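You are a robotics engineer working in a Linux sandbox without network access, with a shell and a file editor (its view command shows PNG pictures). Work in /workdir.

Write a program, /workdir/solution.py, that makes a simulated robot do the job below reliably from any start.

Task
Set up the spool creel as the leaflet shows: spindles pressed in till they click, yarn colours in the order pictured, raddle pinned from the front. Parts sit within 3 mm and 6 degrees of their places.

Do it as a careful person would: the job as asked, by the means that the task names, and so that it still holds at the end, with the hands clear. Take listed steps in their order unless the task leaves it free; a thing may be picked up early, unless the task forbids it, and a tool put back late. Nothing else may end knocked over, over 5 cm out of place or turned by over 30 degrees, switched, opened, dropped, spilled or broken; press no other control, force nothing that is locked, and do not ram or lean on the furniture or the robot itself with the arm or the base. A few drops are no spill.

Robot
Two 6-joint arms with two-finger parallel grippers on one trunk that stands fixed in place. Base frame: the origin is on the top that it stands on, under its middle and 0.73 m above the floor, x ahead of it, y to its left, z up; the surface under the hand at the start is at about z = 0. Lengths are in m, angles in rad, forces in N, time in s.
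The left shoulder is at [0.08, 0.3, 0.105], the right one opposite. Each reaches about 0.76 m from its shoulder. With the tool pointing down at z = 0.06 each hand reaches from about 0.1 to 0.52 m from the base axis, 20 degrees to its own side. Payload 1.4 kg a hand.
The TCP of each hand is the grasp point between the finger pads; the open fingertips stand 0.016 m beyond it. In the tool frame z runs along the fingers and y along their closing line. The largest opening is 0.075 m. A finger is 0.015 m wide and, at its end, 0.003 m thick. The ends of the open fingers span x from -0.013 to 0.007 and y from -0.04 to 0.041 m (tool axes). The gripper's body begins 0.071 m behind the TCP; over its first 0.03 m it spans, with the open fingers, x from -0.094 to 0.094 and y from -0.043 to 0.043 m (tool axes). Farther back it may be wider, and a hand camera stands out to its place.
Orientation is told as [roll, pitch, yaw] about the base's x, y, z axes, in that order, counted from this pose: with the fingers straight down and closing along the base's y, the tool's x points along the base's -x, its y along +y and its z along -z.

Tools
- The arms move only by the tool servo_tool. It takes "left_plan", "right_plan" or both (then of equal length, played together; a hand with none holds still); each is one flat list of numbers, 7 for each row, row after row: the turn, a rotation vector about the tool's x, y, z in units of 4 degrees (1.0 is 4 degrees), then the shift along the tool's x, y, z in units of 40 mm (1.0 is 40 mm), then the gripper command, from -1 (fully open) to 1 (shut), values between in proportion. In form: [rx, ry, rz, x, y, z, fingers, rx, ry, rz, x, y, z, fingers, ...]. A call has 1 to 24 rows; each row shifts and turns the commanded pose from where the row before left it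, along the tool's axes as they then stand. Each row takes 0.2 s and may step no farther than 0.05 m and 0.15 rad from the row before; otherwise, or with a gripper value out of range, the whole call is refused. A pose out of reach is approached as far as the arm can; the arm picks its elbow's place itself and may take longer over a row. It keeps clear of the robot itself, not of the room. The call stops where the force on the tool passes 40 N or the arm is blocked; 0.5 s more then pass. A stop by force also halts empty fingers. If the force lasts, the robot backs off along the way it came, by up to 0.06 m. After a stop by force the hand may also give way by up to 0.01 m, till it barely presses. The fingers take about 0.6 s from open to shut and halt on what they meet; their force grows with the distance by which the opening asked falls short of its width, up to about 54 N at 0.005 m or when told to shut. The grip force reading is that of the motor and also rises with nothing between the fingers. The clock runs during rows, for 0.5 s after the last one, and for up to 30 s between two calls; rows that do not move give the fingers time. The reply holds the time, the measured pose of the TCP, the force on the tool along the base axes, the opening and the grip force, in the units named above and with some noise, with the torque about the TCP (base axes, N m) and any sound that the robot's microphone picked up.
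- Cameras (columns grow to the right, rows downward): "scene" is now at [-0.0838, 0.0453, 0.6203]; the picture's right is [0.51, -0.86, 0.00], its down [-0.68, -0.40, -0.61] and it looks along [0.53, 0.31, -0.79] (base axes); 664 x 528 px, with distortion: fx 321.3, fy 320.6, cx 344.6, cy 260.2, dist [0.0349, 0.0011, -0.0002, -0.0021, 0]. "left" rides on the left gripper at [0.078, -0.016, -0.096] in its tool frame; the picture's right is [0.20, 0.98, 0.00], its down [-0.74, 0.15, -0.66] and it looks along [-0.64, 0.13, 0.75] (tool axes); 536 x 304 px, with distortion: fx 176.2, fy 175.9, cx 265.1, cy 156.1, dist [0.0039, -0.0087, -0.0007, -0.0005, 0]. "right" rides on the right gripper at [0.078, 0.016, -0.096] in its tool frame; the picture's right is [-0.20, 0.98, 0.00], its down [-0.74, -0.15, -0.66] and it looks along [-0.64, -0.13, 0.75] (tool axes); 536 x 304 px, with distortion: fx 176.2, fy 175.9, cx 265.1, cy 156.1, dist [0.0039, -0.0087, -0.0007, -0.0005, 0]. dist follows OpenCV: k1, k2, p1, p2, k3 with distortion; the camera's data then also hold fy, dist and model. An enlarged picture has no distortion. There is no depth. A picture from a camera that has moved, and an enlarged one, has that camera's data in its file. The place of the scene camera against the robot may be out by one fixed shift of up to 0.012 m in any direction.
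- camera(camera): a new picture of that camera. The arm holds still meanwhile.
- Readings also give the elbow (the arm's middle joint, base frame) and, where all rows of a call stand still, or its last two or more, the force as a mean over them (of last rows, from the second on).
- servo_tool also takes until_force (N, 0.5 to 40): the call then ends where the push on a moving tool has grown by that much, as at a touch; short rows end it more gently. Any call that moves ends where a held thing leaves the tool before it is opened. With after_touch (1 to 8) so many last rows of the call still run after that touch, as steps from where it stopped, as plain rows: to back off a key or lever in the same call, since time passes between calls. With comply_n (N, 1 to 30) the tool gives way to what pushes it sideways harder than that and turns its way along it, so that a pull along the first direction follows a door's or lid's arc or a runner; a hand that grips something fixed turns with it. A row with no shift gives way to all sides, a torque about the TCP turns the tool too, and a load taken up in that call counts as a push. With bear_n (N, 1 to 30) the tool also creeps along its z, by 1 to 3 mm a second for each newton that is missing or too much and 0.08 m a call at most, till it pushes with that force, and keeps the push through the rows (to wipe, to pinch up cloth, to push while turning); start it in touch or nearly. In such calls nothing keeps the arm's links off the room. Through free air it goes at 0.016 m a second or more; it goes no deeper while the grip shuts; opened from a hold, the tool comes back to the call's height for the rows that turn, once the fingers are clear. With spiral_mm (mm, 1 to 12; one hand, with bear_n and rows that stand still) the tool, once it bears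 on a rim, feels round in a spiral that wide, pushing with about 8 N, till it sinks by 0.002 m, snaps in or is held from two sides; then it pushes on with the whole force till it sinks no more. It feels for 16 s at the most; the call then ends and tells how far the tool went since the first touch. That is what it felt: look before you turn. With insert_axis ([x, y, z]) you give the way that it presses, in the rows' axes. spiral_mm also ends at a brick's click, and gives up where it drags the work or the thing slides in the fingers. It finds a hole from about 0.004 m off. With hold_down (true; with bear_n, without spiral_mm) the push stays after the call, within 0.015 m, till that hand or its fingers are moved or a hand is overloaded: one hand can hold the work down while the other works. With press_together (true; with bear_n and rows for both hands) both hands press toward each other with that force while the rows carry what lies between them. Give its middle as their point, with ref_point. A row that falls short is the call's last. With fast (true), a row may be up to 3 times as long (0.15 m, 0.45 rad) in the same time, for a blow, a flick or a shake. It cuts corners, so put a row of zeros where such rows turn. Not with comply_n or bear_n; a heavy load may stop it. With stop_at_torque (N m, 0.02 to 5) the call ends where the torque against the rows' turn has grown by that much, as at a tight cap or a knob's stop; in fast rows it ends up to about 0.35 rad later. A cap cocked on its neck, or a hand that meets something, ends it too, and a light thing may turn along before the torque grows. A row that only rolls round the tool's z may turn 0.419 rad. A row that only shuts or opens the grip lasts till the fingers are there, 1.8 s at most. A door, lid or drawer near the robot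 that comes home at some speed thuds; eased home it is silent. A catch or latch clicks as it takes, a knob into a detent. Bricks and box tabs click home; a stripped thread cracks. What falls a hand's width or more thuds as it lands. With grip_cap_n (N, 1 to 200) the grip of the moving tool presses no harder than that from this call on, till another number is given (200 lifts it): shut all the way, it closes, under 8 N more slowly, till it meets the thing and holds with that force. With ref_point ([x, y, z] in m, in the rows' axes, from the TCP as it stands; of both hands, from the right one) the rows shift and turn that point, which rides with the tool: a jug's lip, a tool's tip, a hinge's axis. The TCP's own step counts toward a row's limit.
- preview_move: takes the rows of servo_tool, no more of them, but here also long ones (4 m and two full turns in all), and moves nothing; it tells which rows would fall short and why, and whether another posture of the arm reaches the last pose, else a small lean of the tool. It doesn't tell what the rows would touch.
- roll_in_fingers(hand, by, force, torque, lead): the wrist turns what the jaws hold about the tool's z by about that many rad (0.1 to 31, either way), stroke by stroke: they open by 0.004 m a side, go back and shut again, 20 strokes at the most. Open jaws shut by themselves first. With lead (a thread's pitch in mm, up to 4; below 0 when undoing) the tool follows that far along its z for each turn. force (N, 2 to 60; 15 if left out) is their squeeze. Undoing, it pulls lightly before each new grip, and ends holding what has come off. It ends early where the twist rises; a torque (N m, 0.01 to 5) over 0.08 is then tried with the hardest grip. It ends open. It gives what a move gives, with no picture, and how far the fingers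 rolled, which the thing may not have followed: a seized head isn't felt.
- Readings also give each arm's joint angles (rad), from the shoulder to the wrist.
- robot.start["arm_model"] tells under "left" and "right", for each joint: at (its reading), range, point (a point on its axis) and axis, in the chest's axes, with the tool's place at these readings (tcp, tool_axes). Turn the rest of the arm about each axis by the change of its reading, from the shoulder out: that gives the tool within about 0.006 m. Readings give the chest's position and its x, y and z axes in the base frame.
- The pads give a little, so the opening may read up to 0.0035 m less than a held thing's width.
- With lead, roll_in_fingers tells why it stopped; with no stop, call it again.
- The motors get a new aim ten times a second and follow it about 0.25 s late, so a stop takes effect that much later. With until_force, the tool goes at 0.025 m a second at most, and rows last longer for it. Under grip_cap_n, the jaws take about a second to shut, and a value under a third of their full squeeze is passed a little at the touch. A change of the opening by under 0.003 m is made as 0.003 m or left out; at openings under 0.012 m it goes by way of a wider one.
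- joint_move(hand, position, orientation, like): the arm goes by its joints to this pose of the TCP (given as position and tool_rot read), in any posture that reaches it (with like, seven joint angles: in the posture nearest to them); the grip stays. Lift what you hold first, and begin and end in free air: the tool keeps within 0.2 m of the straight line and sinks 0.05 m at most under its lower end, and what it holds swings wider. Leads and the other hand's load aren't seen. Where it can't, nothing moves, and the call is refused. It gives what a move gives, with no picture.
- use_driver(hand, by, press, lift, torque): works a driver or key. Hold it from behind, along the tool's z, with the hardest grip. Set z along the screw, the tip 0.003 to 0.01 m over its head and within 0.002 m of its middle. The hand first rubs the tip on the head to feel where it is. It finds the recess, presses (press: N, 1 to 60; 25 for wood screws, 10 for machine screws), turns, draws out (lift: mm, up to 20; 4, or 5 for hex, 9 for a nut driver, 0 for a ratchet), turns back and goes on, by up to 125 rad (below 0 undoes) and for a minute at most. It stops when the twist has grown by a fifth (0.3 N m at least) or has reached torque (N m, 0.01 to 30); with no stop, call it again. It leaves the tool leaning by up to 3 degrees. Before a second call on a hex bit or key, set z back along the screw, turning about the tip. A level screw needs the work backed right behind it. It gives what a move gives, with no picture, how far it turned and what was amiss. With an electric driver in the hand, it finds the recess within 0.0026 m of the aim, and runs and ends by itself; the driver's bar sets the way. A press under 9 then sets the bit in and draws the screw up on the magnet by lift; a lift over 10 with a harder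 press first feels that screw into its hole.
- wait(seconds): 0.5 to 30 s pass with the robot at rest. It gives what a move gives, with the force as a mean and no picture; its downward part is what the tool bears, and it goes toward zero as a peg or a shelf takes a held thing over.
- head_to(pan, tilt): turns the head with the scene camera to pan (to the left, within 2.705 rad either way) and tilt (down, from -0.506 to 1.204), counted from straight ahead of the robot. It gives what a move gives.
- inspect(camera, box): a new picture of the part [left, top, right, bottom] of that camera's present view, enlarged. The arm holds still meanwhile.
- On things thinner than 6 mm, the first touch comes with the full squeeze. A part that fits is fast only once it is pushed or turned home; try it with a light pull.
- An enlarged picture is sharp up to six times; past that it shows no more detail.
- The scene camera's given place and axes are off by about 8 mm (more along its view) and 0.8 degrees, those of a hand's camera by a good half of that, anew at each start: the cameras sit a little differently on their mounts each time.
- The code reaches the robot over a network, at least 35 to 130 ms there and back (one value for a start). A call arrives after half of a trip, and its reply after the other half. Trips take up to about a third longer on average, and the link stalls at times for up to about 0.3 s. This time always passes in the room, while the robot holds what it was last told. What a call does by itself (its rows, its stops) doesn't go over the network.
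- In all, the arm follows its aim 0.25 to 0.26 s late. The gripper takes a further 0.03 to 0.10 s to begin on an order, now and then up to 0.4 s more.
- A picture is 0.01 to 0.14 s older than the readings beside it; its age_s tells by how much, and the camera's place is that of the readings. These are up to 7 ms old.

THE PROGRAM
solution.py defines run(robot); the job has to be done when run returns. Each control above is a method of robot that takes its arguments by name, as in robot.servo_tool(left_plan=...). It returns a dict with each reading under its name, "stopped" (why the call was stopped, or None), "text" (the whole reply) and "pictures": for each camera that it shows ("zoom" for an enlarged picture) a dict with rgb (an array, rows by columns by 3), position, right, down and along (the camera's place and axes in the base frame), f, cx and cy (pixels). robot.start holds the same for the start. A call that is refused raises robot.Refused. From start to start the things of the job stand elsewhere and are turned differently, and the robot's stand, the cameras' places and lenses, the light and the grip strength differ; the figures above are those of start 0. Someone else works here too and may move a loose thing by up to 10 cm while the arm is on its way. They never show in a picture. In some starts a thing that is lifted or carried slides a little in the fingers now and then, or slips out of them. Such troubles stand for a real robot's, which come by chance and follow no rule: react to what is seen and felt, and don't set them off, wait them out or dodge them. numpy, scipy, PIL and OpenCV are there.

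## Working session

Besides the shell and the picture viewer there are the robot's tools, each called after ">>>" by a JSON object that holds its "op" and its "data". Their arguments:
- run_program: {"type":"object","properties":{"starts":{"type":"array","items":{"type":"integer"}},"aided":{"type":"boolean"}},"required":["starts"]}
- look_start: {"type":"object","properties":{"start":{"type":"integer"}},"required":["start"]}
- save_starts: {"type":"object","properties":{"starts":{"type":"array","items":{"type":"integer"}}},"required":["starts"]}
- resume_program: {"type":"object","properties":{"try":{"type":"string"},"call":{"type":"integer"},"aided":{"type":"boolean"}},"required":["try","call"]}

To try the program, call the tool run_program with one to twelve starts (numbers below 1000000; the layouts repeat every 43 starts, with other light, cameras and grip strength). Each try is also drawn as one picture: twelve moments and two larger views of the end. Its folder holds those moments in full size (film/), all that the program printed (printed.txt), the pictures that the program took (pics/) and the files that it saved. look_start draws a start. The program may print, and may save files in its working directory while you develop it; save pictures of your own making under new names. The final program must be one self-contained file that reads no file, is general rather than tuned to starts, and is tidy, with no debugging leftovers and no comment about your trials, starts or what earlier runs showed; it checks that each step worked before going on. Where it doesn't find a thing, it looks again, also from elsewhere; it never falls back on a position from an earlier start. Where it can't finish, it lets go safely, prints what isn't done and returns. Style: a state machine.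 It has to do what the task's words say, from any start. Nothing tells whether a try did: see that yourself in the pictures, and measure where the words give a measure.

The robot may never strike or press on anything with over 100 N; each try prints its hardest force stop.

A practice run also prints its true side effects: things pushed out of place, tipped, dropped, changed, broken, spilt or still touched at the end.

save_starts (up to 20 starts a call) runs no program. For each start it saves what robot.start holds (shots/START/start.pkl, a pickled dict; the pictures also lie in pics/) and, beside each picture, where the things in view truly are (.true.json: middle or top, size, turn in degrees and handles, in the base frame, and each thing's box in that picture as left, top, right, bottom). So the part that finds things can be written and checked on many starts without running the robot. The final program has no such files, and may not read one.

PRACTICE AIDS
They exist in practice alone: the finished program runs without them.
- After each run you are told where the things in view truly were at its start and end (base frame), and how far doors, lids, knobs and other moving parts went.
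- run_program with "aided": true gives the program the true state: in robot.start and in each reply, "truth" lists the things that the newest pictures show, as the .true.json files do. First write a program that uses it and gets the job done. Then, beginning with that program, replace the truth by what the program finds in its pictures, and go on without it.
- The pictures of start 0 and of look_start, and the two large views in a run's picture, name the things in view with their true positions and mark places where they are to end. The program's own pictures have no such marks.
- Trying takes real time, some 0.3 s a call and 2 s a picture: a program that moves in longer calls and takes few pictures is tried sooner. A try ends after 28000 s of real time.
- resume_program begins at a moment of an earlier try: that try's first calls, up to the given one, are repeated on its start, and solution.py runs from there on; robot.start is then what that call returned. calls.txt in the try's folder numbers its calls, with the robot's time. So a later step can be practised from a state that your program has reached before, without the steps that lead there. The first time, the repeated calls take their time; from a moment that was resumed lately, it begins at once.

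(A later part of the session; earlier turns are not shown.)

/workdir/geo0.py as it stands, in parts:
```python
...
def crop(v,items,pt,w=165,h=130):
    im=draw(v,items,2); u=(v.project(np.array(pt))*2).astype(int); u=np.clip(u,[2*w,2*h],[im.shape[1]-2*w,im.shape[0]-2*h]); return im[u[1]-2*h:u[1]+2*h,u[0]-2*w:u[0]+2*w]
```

>>> {"op": "run_program", "data": {"starts": [37697,4465,26367,36887,36907]}}

```text
start 37697: the program ran to its end; ended at 1090 s after 919 calls; force stops 0; side effects: none; picture: runs/055_start37697/film.png
truly, at the start (base frame, m): blue warp spool middle [0.33, 0.68, 0.034], turned -89.0 degrees; orange warp spool middle [0.219, 0.588, 0.034], turned -89.0 degrees; cream warp spool middle [0.53, 0.597, 0.034], turned -69.0 degrees; green warp spool middle [0.172, 0.759, 0.034], turned -113.0 degrees; yellow warp spool middle [0.337, 0.604, 0.034], turned -114.0 degrees; red warp spool middle [0.438, 0.599, 0.034], turned 103.0 degrees; forked post middle [0.205, -0.106, 0.043], turned -127.0 degrees; forked post middle [0.492, 0.104, 0.043], turned 87.0 degrees; raddle middle [0.502, 0.361, 0.025], turned -94.0 degrees; locking pin middle [0.246, 0.007, 0.028], turned -90.0 degrees; locking pin middle [0.246, -0.047, 0.028], turned -90.0 degrees; spool spindle middle [0.363, 0.13, 0.057], turned -90.0 degrees; spool spindle middle [0.363, 0.06, 0.057], turned -90.0 degrees; spool spindle middle [0.363, -0.01, 0.057], turned -90.0 degrees; spool spindle middle [0.433, 0.13, 0.057], turned -90.0 degrees; spool spindle middle [0.433, 0.06, 0.057], turned -90.0 degrees
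truly, at the end (base frame, m): blue warp spool middle [0.366, 0.484, 0.07], turned -136.0 degrees; orange warp spool middle [0.308, 0.435, 0.07], turned -119.0 degrees; cream warp spool middle [0.365, 0.384, 0.07], turned -69.0 degrees; green warp spool middle [0.307, 0.335, 0.07], turned -174.0 degrees; yellow warp spool middle [0.366, 0.284, 0.07], turned -160.0 degrees; red warp spool middle [0.306, 0.235, 0.07], turned 72.0 degrees; forked post middle [0.245, 0.225, 0.051], turned -90.0 degrees; forked post middle [0.246, 0.495, 0.051], turned 90.0 degrees; raddle middle [0.246, 0.359, 0.085], turned -90.0 degrees; locking pin middle [0.237, 0.225, 0.081], turned -89.0 degrees; locking pin middle [0.239, 0.495, 0.081], turned -91.0 degrees; spool spindle middle [0.366, 0.484, 0.063], turned -29.0 degrees; spool spindle middle [0.365, 0.284, 0.063], turned -60.0 degrees; spool spindle middle [0.308, 0.435, 0.063], turned -15.0 degrees; spool spindle middle [0.365, 0.384, 0.063], turned -44.0 degrees; spool spindle middle [0.307, 0.335, 0.063], turned -60.0 degrees
The creel is set up.

start 4465: the program ran to its end; ended at 785 s after 618 calls; force stops 6, the hardest at 60 N; side effects: none; picture: runs/055_start4465/film.png
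truly, at the start (base frame, m): blue warp spool middle [0.305, 0.681, 0.034], turned -81.0 degrees; orange warp spool middle [0.138, 0.5, 0.034], turned 71.0 degrees; cream warp spool middle [0.398, 0.685, 0.034], turned -103.0 degrees; green warp spool middle [0.136, 0.639, 0.034], turned -75.0 degrees; yellow warp spool middle [0.275, 0.593, 0.034], turned 94.0 degrees; red warp spool middle [0.385, 0.613, 0.034], turned -101.0 degrees; forked post middle [0.38, -0.092, 0.043], turned -66.0 degrees; forked post middle [0.141, 0.039, 0.012], turned 37.0 degrees; raddle middle [0.458, 0.36, 0.027], turned -90.0 degrees; locking pin middle [0.246, 0.007, 0.028], turned -90.0 degrees; locking pin middle [0.246, -0.047, 0.028], turned -90.0 degrees; spool spindle middle [0.363, 0.13, 0.057], turned -90.0 degrees; spool spindle middle [0.363, 0.06, 0.057], turned -90.0 degrees; spool spindle middle [0.363, -0.01, 0.057], turned -90.0 degrees; spool spindle middle [0.433, 0.13, 0.057], turned -90.0 degrees; spool spindle middle [0.433, 0.06, 0.057], turned -90.0 degrees
truly, at the end (base frame, m): blue warp spool middle [0.365, 0.484, 0.07], turned -82.0 degrees; orange warp spool middle [0.309, 0.435, 0.07], turned 24.0 degrees; cream warp spool middle [0.366, 0.384, 0.07], turned -150.0 degrees; green warp spool middle [0.308, 0.335, 0.07], turned -152.0 degrees; yellow warp spool middle [0.366, 0.284, 0.07], turned 32.0 degrees; red warp spool middle [0.308, 0.236, 0.07], turned -132.0 degrees; forked post middle [0.246, 0.495, 0.051], turned 90.0 degrees; forked post middle [0.163, -0.127, 0.012], turned 125.0 degrees; raddle middle [0.458, 0.36, 0.027], turned -90.0 degrees; locking pin middle [0.246, 0.007, 0.028], turned -90.0 degrees; locking pin middle [0.246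, -0.047, 0.028], turned -90.0 degrees; spool spindle middle [0.366, 0.285, 0.063], turned -75.0 degrees; spool spindle middle [0.308, 0.435, 0.063], turned -30.0 degrees; spool spindle middle [0.366, 0.485, 0.063], turned -45.0 degrees; spool spindle middle [0.366, 0.385, 0.063], turned -60.0 degrees; spool spindle middle [0.308, 0.235, 0.063], turned -60.0 degrees
Setback in 'reach': the arm was stopped on its way
Setback in 'reach': the arm was stopped on its way
Setback in 'reach': the arm was stopped on its way
Setback in 'reach': the arm was stopped on its way
Setback in 'reach': the arm was stopped on its way
Setback in 'reach': the arm was stopped on its way
Setback in 'reach': the arm was stopped on its way
Setback in 'reach': the arm was stopped on its way
Setback in 'reach': the arm was stopped on its way
Setback in 'finish': the arm was stopped on its way
Not done: right post, raddle, left pin, right pin

start 26367: the program ran to its end; ended at 1087 s after 884 calls; force stops 0; side effects: none; picture: runs/055_start26367/film.png
truly, at the start (base frame, m): blue warp spool middle [0.353, 0.583, 0.034], turned -10.0 degrees; orange warp spool middle [0.114, 0.404, 0.034], turned -92.0 degrees; cream warp spool middle [0.441, 0.586, 0.034], turned 122.0 degrees; green warp spool middle [0.156, 0.555, 0.034], turned -124.0 degrees; yellow warp spool middle [0.337, 0.492, 0.034], turned -116.0 degrees; red warp spool middle [0.425, 0.506, 0.034], turned -81.0 degrees; forked post middle [0.168, 0.119, 0.043], turned -24.0 degrees; forked post middle [0.091, 0.075, 0.043], turned -59.0 degrees; raddle middle [0.421, 0.227, 0.025], turned -90.0 degrees; locking pin middle [0.246, -0.093, 0.028], turned -90.0 degrees; locking pin middle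 [0.246, -0.147, 0.028], turned -90.0 degrees; spool spindle middle [0.363, 0.03, 0.057], turned -90.0 degrees; spool spindle middle [0.363, -0.04, 0.057], turned -90.0 degrees; spool spindle middle [0.363, -0.11, 0.057], turned -90.0 degrees; spool spindle middle [0.433, 0.03, 0.057], turned -90.0 degrees; spool spindle middle [0.433, -0.04, 0.057], turned -90.0 degrees
truly, at the end (base frame, m): blue warp spool middle [0.368, 0.384, 0.07], turned -70.0 degrees; orange warp spool middle [0.311, 0.335, 0.07], turned -61.0 degrees; cream warp spool middle [0.367, 0.284, 0.07], turned 77.0 degrees; green warp spool middle [0.31, 0.236, 0.07], turned 176.0 degrees; yellow warp spool middle [0.366, 0.185, 0.07], turned -161.0 degrees; red warp spool middle [0.308, 0.136, 0.07], turned -125.0 degrees; forked post middle [0.249, 0.396, 0.051], turned 90.0 degrees; forked post middle [0.247, 0.126, 0.051], turned 88.0 degrees; raddle middle [0.248, 0.261, 0.085], turned -91.0 degrees; locking pin middle [0.242, 0.395, 0.081], turned -91.0 degrees; locking pin middle [0.24, 0.127, 0.081], turned -93.0 degrees; spool spindle middle [0.369, 0.385, 0.063], turned -30.0 degrees; spool spindle middle [0.368, 0.285, 0.063], turned -46.0 degrees; spool spindle middle [0.309, 0.235, 0.063], turned -60.0 degrees; spool spindle middle [0.367, 0.185, 0.063], turned -76.0 degrees; spool spindle middle [0.31, 0.335, 0.063], turned -30.0 degrees
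The creel is set up.

start 36887: the program ran to its end; ended at 1055 s after 831 calls; force stops 0; side effects: none; picture: runs/055_start36887/film.png
truly, at the start (base frame, m): blue warp spool middle [0.305, 0.681, 0.034], turned -81.0 degrees; orange warp spool middle [0.138, 0.5, 0.034], turned 71.0 degrees; cream warp spool middle [0.398, 0.685, 0.034], turned -103.0 degrees; green warp spool middle [0.136, 0.639, 0.034], turned -75.0 degrees; yellow warp spool middle [0.275, 0.593, 0.034], turned 94.0 degrees; red warp spool middle [0.385, 0.613, 0.034], turned -101.0 degrees; forked post middle [0.38, -0.092, 0.043], turned -66.0 degrees; forked post middle [0.141, 0.039, 0.012], turned 37.0 degrees; raddle middle [0.458, 0.36, 0.027], turned -90.0 degrees; locking pin middle [0.246, 0.007, 0.028], turned -90.0 degrees; locking pin middle [0.246, -0.047, 0.028], turned -90.0 degrees; spool spindle middle [0.363, 0.13, 0.057], turned -90.0 degrees; spool spindle middle [0.363, 0.06, 0.057], turned -90.0 degrees; spool spindle middle [0.363, -0.01, 0.057], turned -90.0 degrees; spool spindle middle [0.433, 0.13, 0.057], turned -90.0 degrees; spool spindle middle [0.433, 0.06, 0.057], turned -90.0 degrees
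truly, at the end (base frame, m): blue warp spool middle [0.366, 0.485, 0.07], turned -79.0 degrees; orange warp spool middle [0.308, 0.435, 0.07], turned 27.0 degrees; cream warp spool middle [0.366, 0.385, 0.07], turned -176.0 degrees; green warp spool middle [0.308, 0.336, 0.07], turned -149.0 degrees; yellow warp spool middle [0.366, 0.285, 0.07], turned 35.0 degrees; red warp spool middle [0.307, 0.235, 0.07], turned -143.0 degrees; forked post middle [0.246, 0.495, 0.051], turned 90.0 degrees; forked post middle [0.145, 0.034, 0.015], turned -55.0 degrees; raddle middle [0.458, 0.36, 0.027], turned -90.0 degrees; locking pin middle [0.246, 0.007, 0.028], turned -90.0 degrees; locking pin middle [0.246, -0.047, 0.028], turned -90.0 degrees; spool spindle middle [0.366, 0.285, 0.063], turned -75.0 degrees; spool spindle middle [0.308, 0.435, 0.063], turned -29.0 degrees; spool spindle middle [0.366, 0.485, 0.063], turned -45.0 degrees; spool spindle middle [0.366, 0.385, 0.063], turned -59.0 degrees; spool spindle middle [0.308, 0.235, 0.063], turned -59.0 degrees
Setback in 'grasp': the post is not where it was
Setback in 'free_part': no grasp gets a part to the right post
Setback in 'free_part': no grasp gets a part to the right post
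Setback in 'search': no part for the right post is to be found
Setback in 'free_part': no grasp gets a part to the right post
Not done: right post, raddle, left pin, right pin

start 36907: the program ran to its end; ended at 1240 s after 1037 calls; force stops 0; side effects: none; picture: runs/055_start36907/film.png
truly, at the start (base frame, m): blue warp spool middle [0.33, 0.278, 0.034], turned -102.0 degrees; orange warp spool middle [0.115, 0.159, 0.034], turned -90.0 degrees; cream warp spool middle [0.503, 0.288, 0.034], turned -123.0 degrees; green warp spool middle [0.204, 0.386, 0.034], turned 161.0 degrees; yellow warp spool middle [0.186, 0.192, 0.034], turned -99.0 degrees; red warp spool middle [0.361, 0.18, 0.034], turned -102.0 degrees; forked post middle [0.131, -0.208, 0.043], turned 168.0 degrees; forked post middle [0.118, -0.056, 0.043], turned -23.0 degrees; raddle middle [0.497, -0.027, 0.025], turned -87.0 degrees; locking pin middle [0.246, -0.393, 0.028], turned -90.0 degrees; locking pin middle [0.246, -0.447, 0.028], turned -90.0 degrees; spool spindle middle [0.363, -0.27, 0.057], turned -90.0 degrees; spool spindle middle [0.363, -0.34, 0.057], turned -90.0 degrees; spool spindle middle [0.363, -0.41, 0.057], turned -90.0 degrees; spool spindle middle [0.433, -0.27, 0.057], turned -90.0 degrees; spool spindle middle [0.433, -0.34, 0.057], turned -90.0 degrees
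truly, at the end (base frame, m): blue warp spool middle [0.367, 0.082, 0.07], turned -133.0 degrees; orange warp spool middle [0.307, 0.033, 0.07], turned -106.0 degrees; cream warp spool middle [0.365, -0.019, 0.07], turned -168.0 degrees; green warp spool middle [0.306, -0.068, 0.07], turned 26.0 degrees; yellow warp spool middle [0.363, -0.118, 0.07], turned -159.0 degrees; red warp spool middle [0.304, -0.168, 0.07], turned -128.0 degrees; forked post middle [0.242, -0.177, 0.051], turned -91.0 degrees; forked post middle [0.246, 0.093, 0.051], turned 89.0 degrees; raddle middle [0.245, -0.042, 0.085], turned -91.0 degrees; locking pin middle [0.236, -0.177, 0.081], turned -91.0 degrees; locking pin middle [0.239, 0.093, 0.081], turned -91.0 degrees; spool spindle middle [0.366, 0.081, 0.063], turned -31.0 degrees; spool spindle middle [0.307, 0.032, 0.063], turned -31.0 degrees; spool spindle middle [0.306, -0.068, 0.063], turned -31.0 degrees; spool spindle middle [0.363, -0.119, 0.063], turned -61.0 degrees; spool spindle middle [0.304, -0.168, 0.063], turned -46.0 degrees
Setback in 'insert': the yellow spool doesn't go home
The creel is set up.
```

```bash
cd /workdir; cmp solution.py final_v3.py && echo same; ls -la --time-style=full-iso runs/055_start*/printed.txt; tail -45 runs/055_start4465/calls.txt | cut -c1-220
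```

```text
same
-rw-r--r-- 1 agent agent  21 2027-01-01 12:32:39.162931956 +0000 runs/055_start26367/printed.txt
-rw-r--r-- 1 agent agent 351 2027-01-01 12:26:15.886917948 +0000 runs/055_start36887/printed.txt
-rw-r--r-- 1 agent agent  75 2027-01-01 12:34:39.778936365 +0000 runs/055_start36907/printed.txt
-rw-r--r-- 1 agent agent  21 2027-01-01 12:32:34.178931774 +0000 runs/055_start37697/printed.txt
-rw-r--r-- 1 agent agent 561 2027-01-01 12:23:11.998911227 +0000 runs/055_start4465/printed.txt
574 682.9 s servo_tool
575 683.0 s inspect
576 683.0 s inspect
577 695.0 s servo_tool
578 700.6 s servo_tool
579 705.9 s servo_tool
580 707.9 s servo_tool
581 707.9 s inspect
582 708.0 s inspect
583 709.6 s servo_tool
584 709.7 s inspect
585 709.7 s inspect
586 711.4 s servo_tool
587 712.4 s servo_tool
588 713.3 s servo_tool
589 713.4 s inspect
590 713.4 s inspect
591 715.1 s servo_tool
592 717.0 s servo_tool
593 717.1 s inspect
594 717.1 s inspect
595 722.4 s servo_tool
596 724.3 s servo_tool
597 724.4 s inspect
598 724.4 s inspect
599 725.9 s servo_tool
600 727.6 s servo_tool
601 728.6 s servo_tool
602 730.0 s servo_tool
603 731.9 s servo_tool
604 732.0 s inspect
605 732.0 s inspect
606 736.8 s servo_tool
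607 742.3 s servo_tool
608 745.4 s servo_tool
609 746.6 s servo_tool
610 750.5 s servo_tool
611 755.0 s servo_tool
612 759.9 s servo_tool
613 764.8 s servo_tool
614 769.7 s servo_tool
615 774.3 s servo_tool
616 778.6 s servo_tool
617 783.2 s servo_tool
618 785.0 s servo_tool
```

View /workdir/runs/055_start4465/film.png

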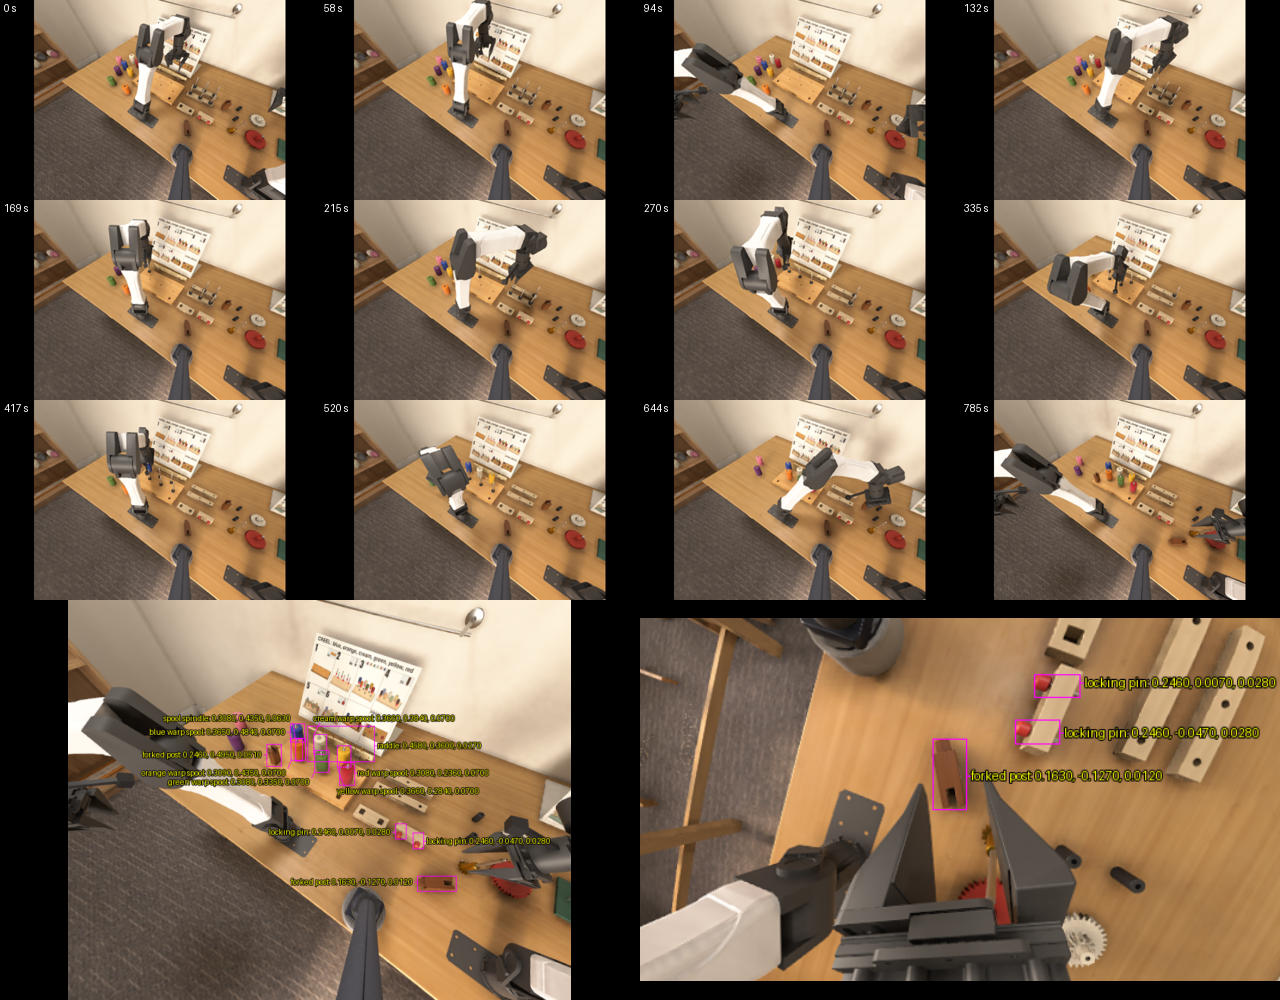

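View /workdir/runs/055_start36887/film.png

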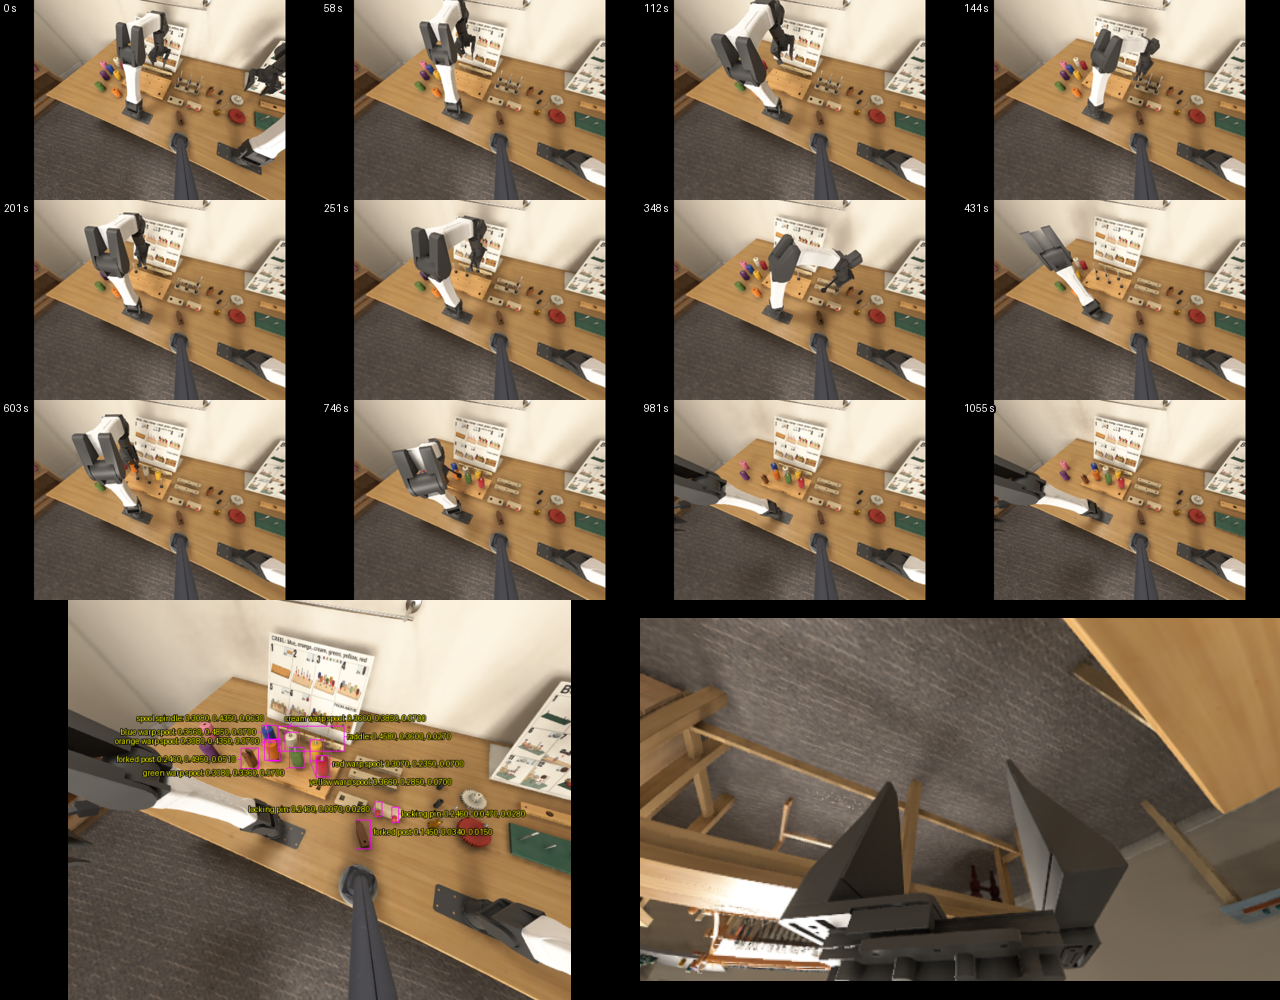

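```bash
cd /workdir; python3 -c "
from PIL import Image
o=Image.new('RGB',(1280,1200))
for i,s in enumerate((37697,26367,36907)):
    o.paste(Image.open(f'runs/055_start{s}/film.png').convert('RGB').crop((0,600,1280,1000)),(0,400*i))
o.save('view/ends055.png')"; cmp solution.py runs/055_start36907/solution.py && echo "solution.py is the tested file"; grep -c "open(\|pickle\|DEV" solution.py
```

```text
solution.py is the tested file
0
```

View /workdir/view/ends055.png

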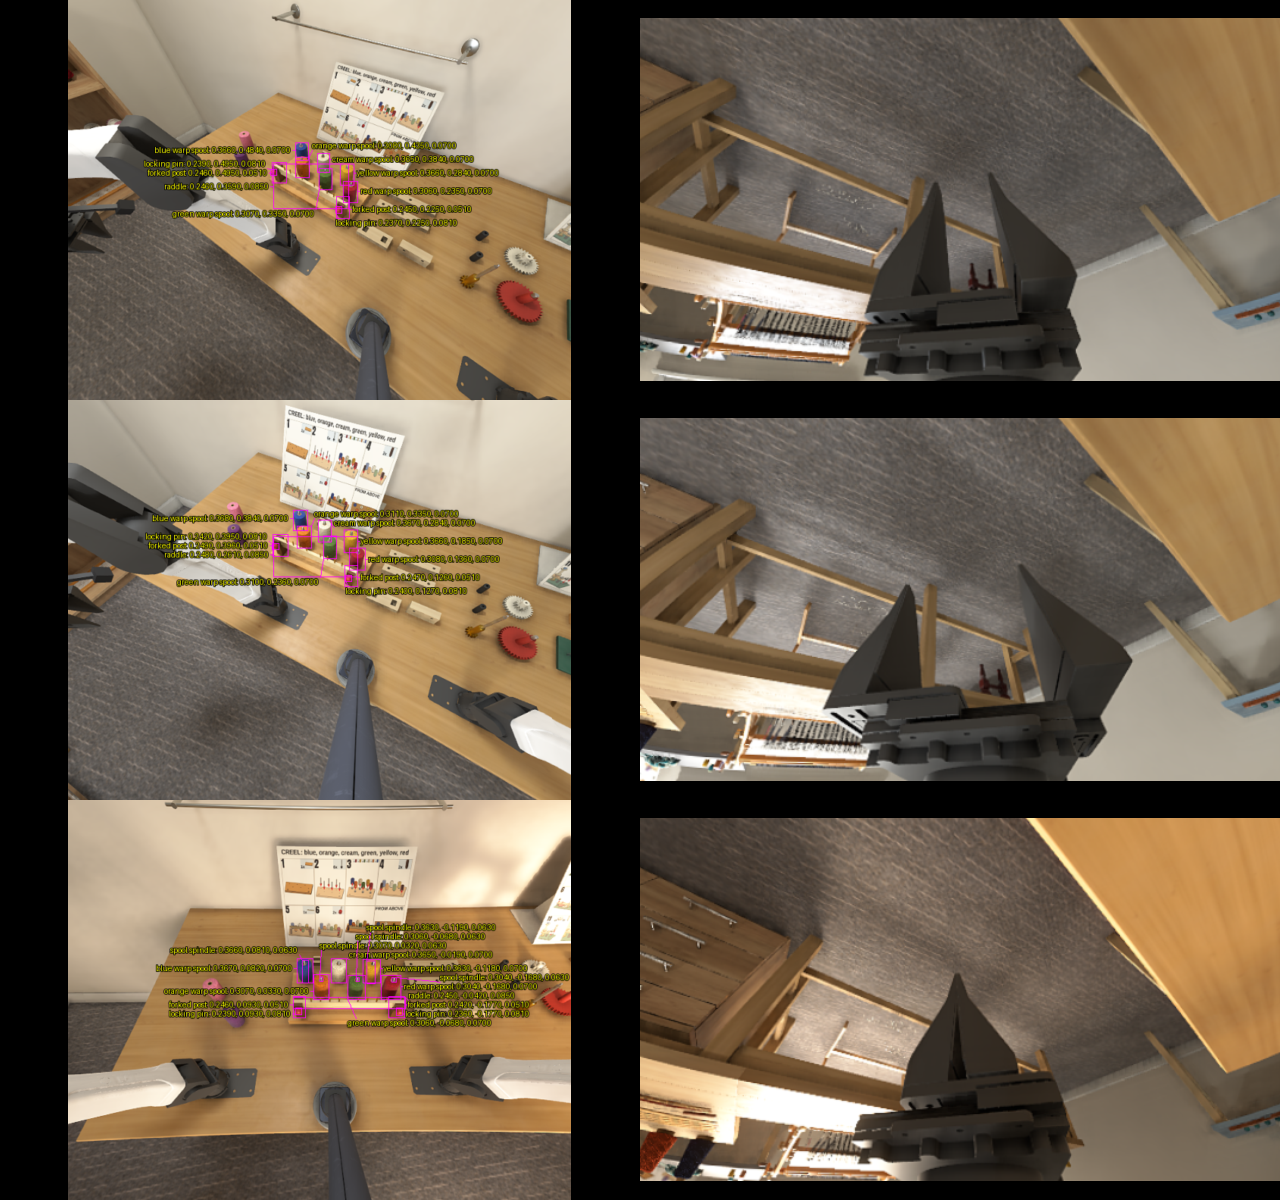

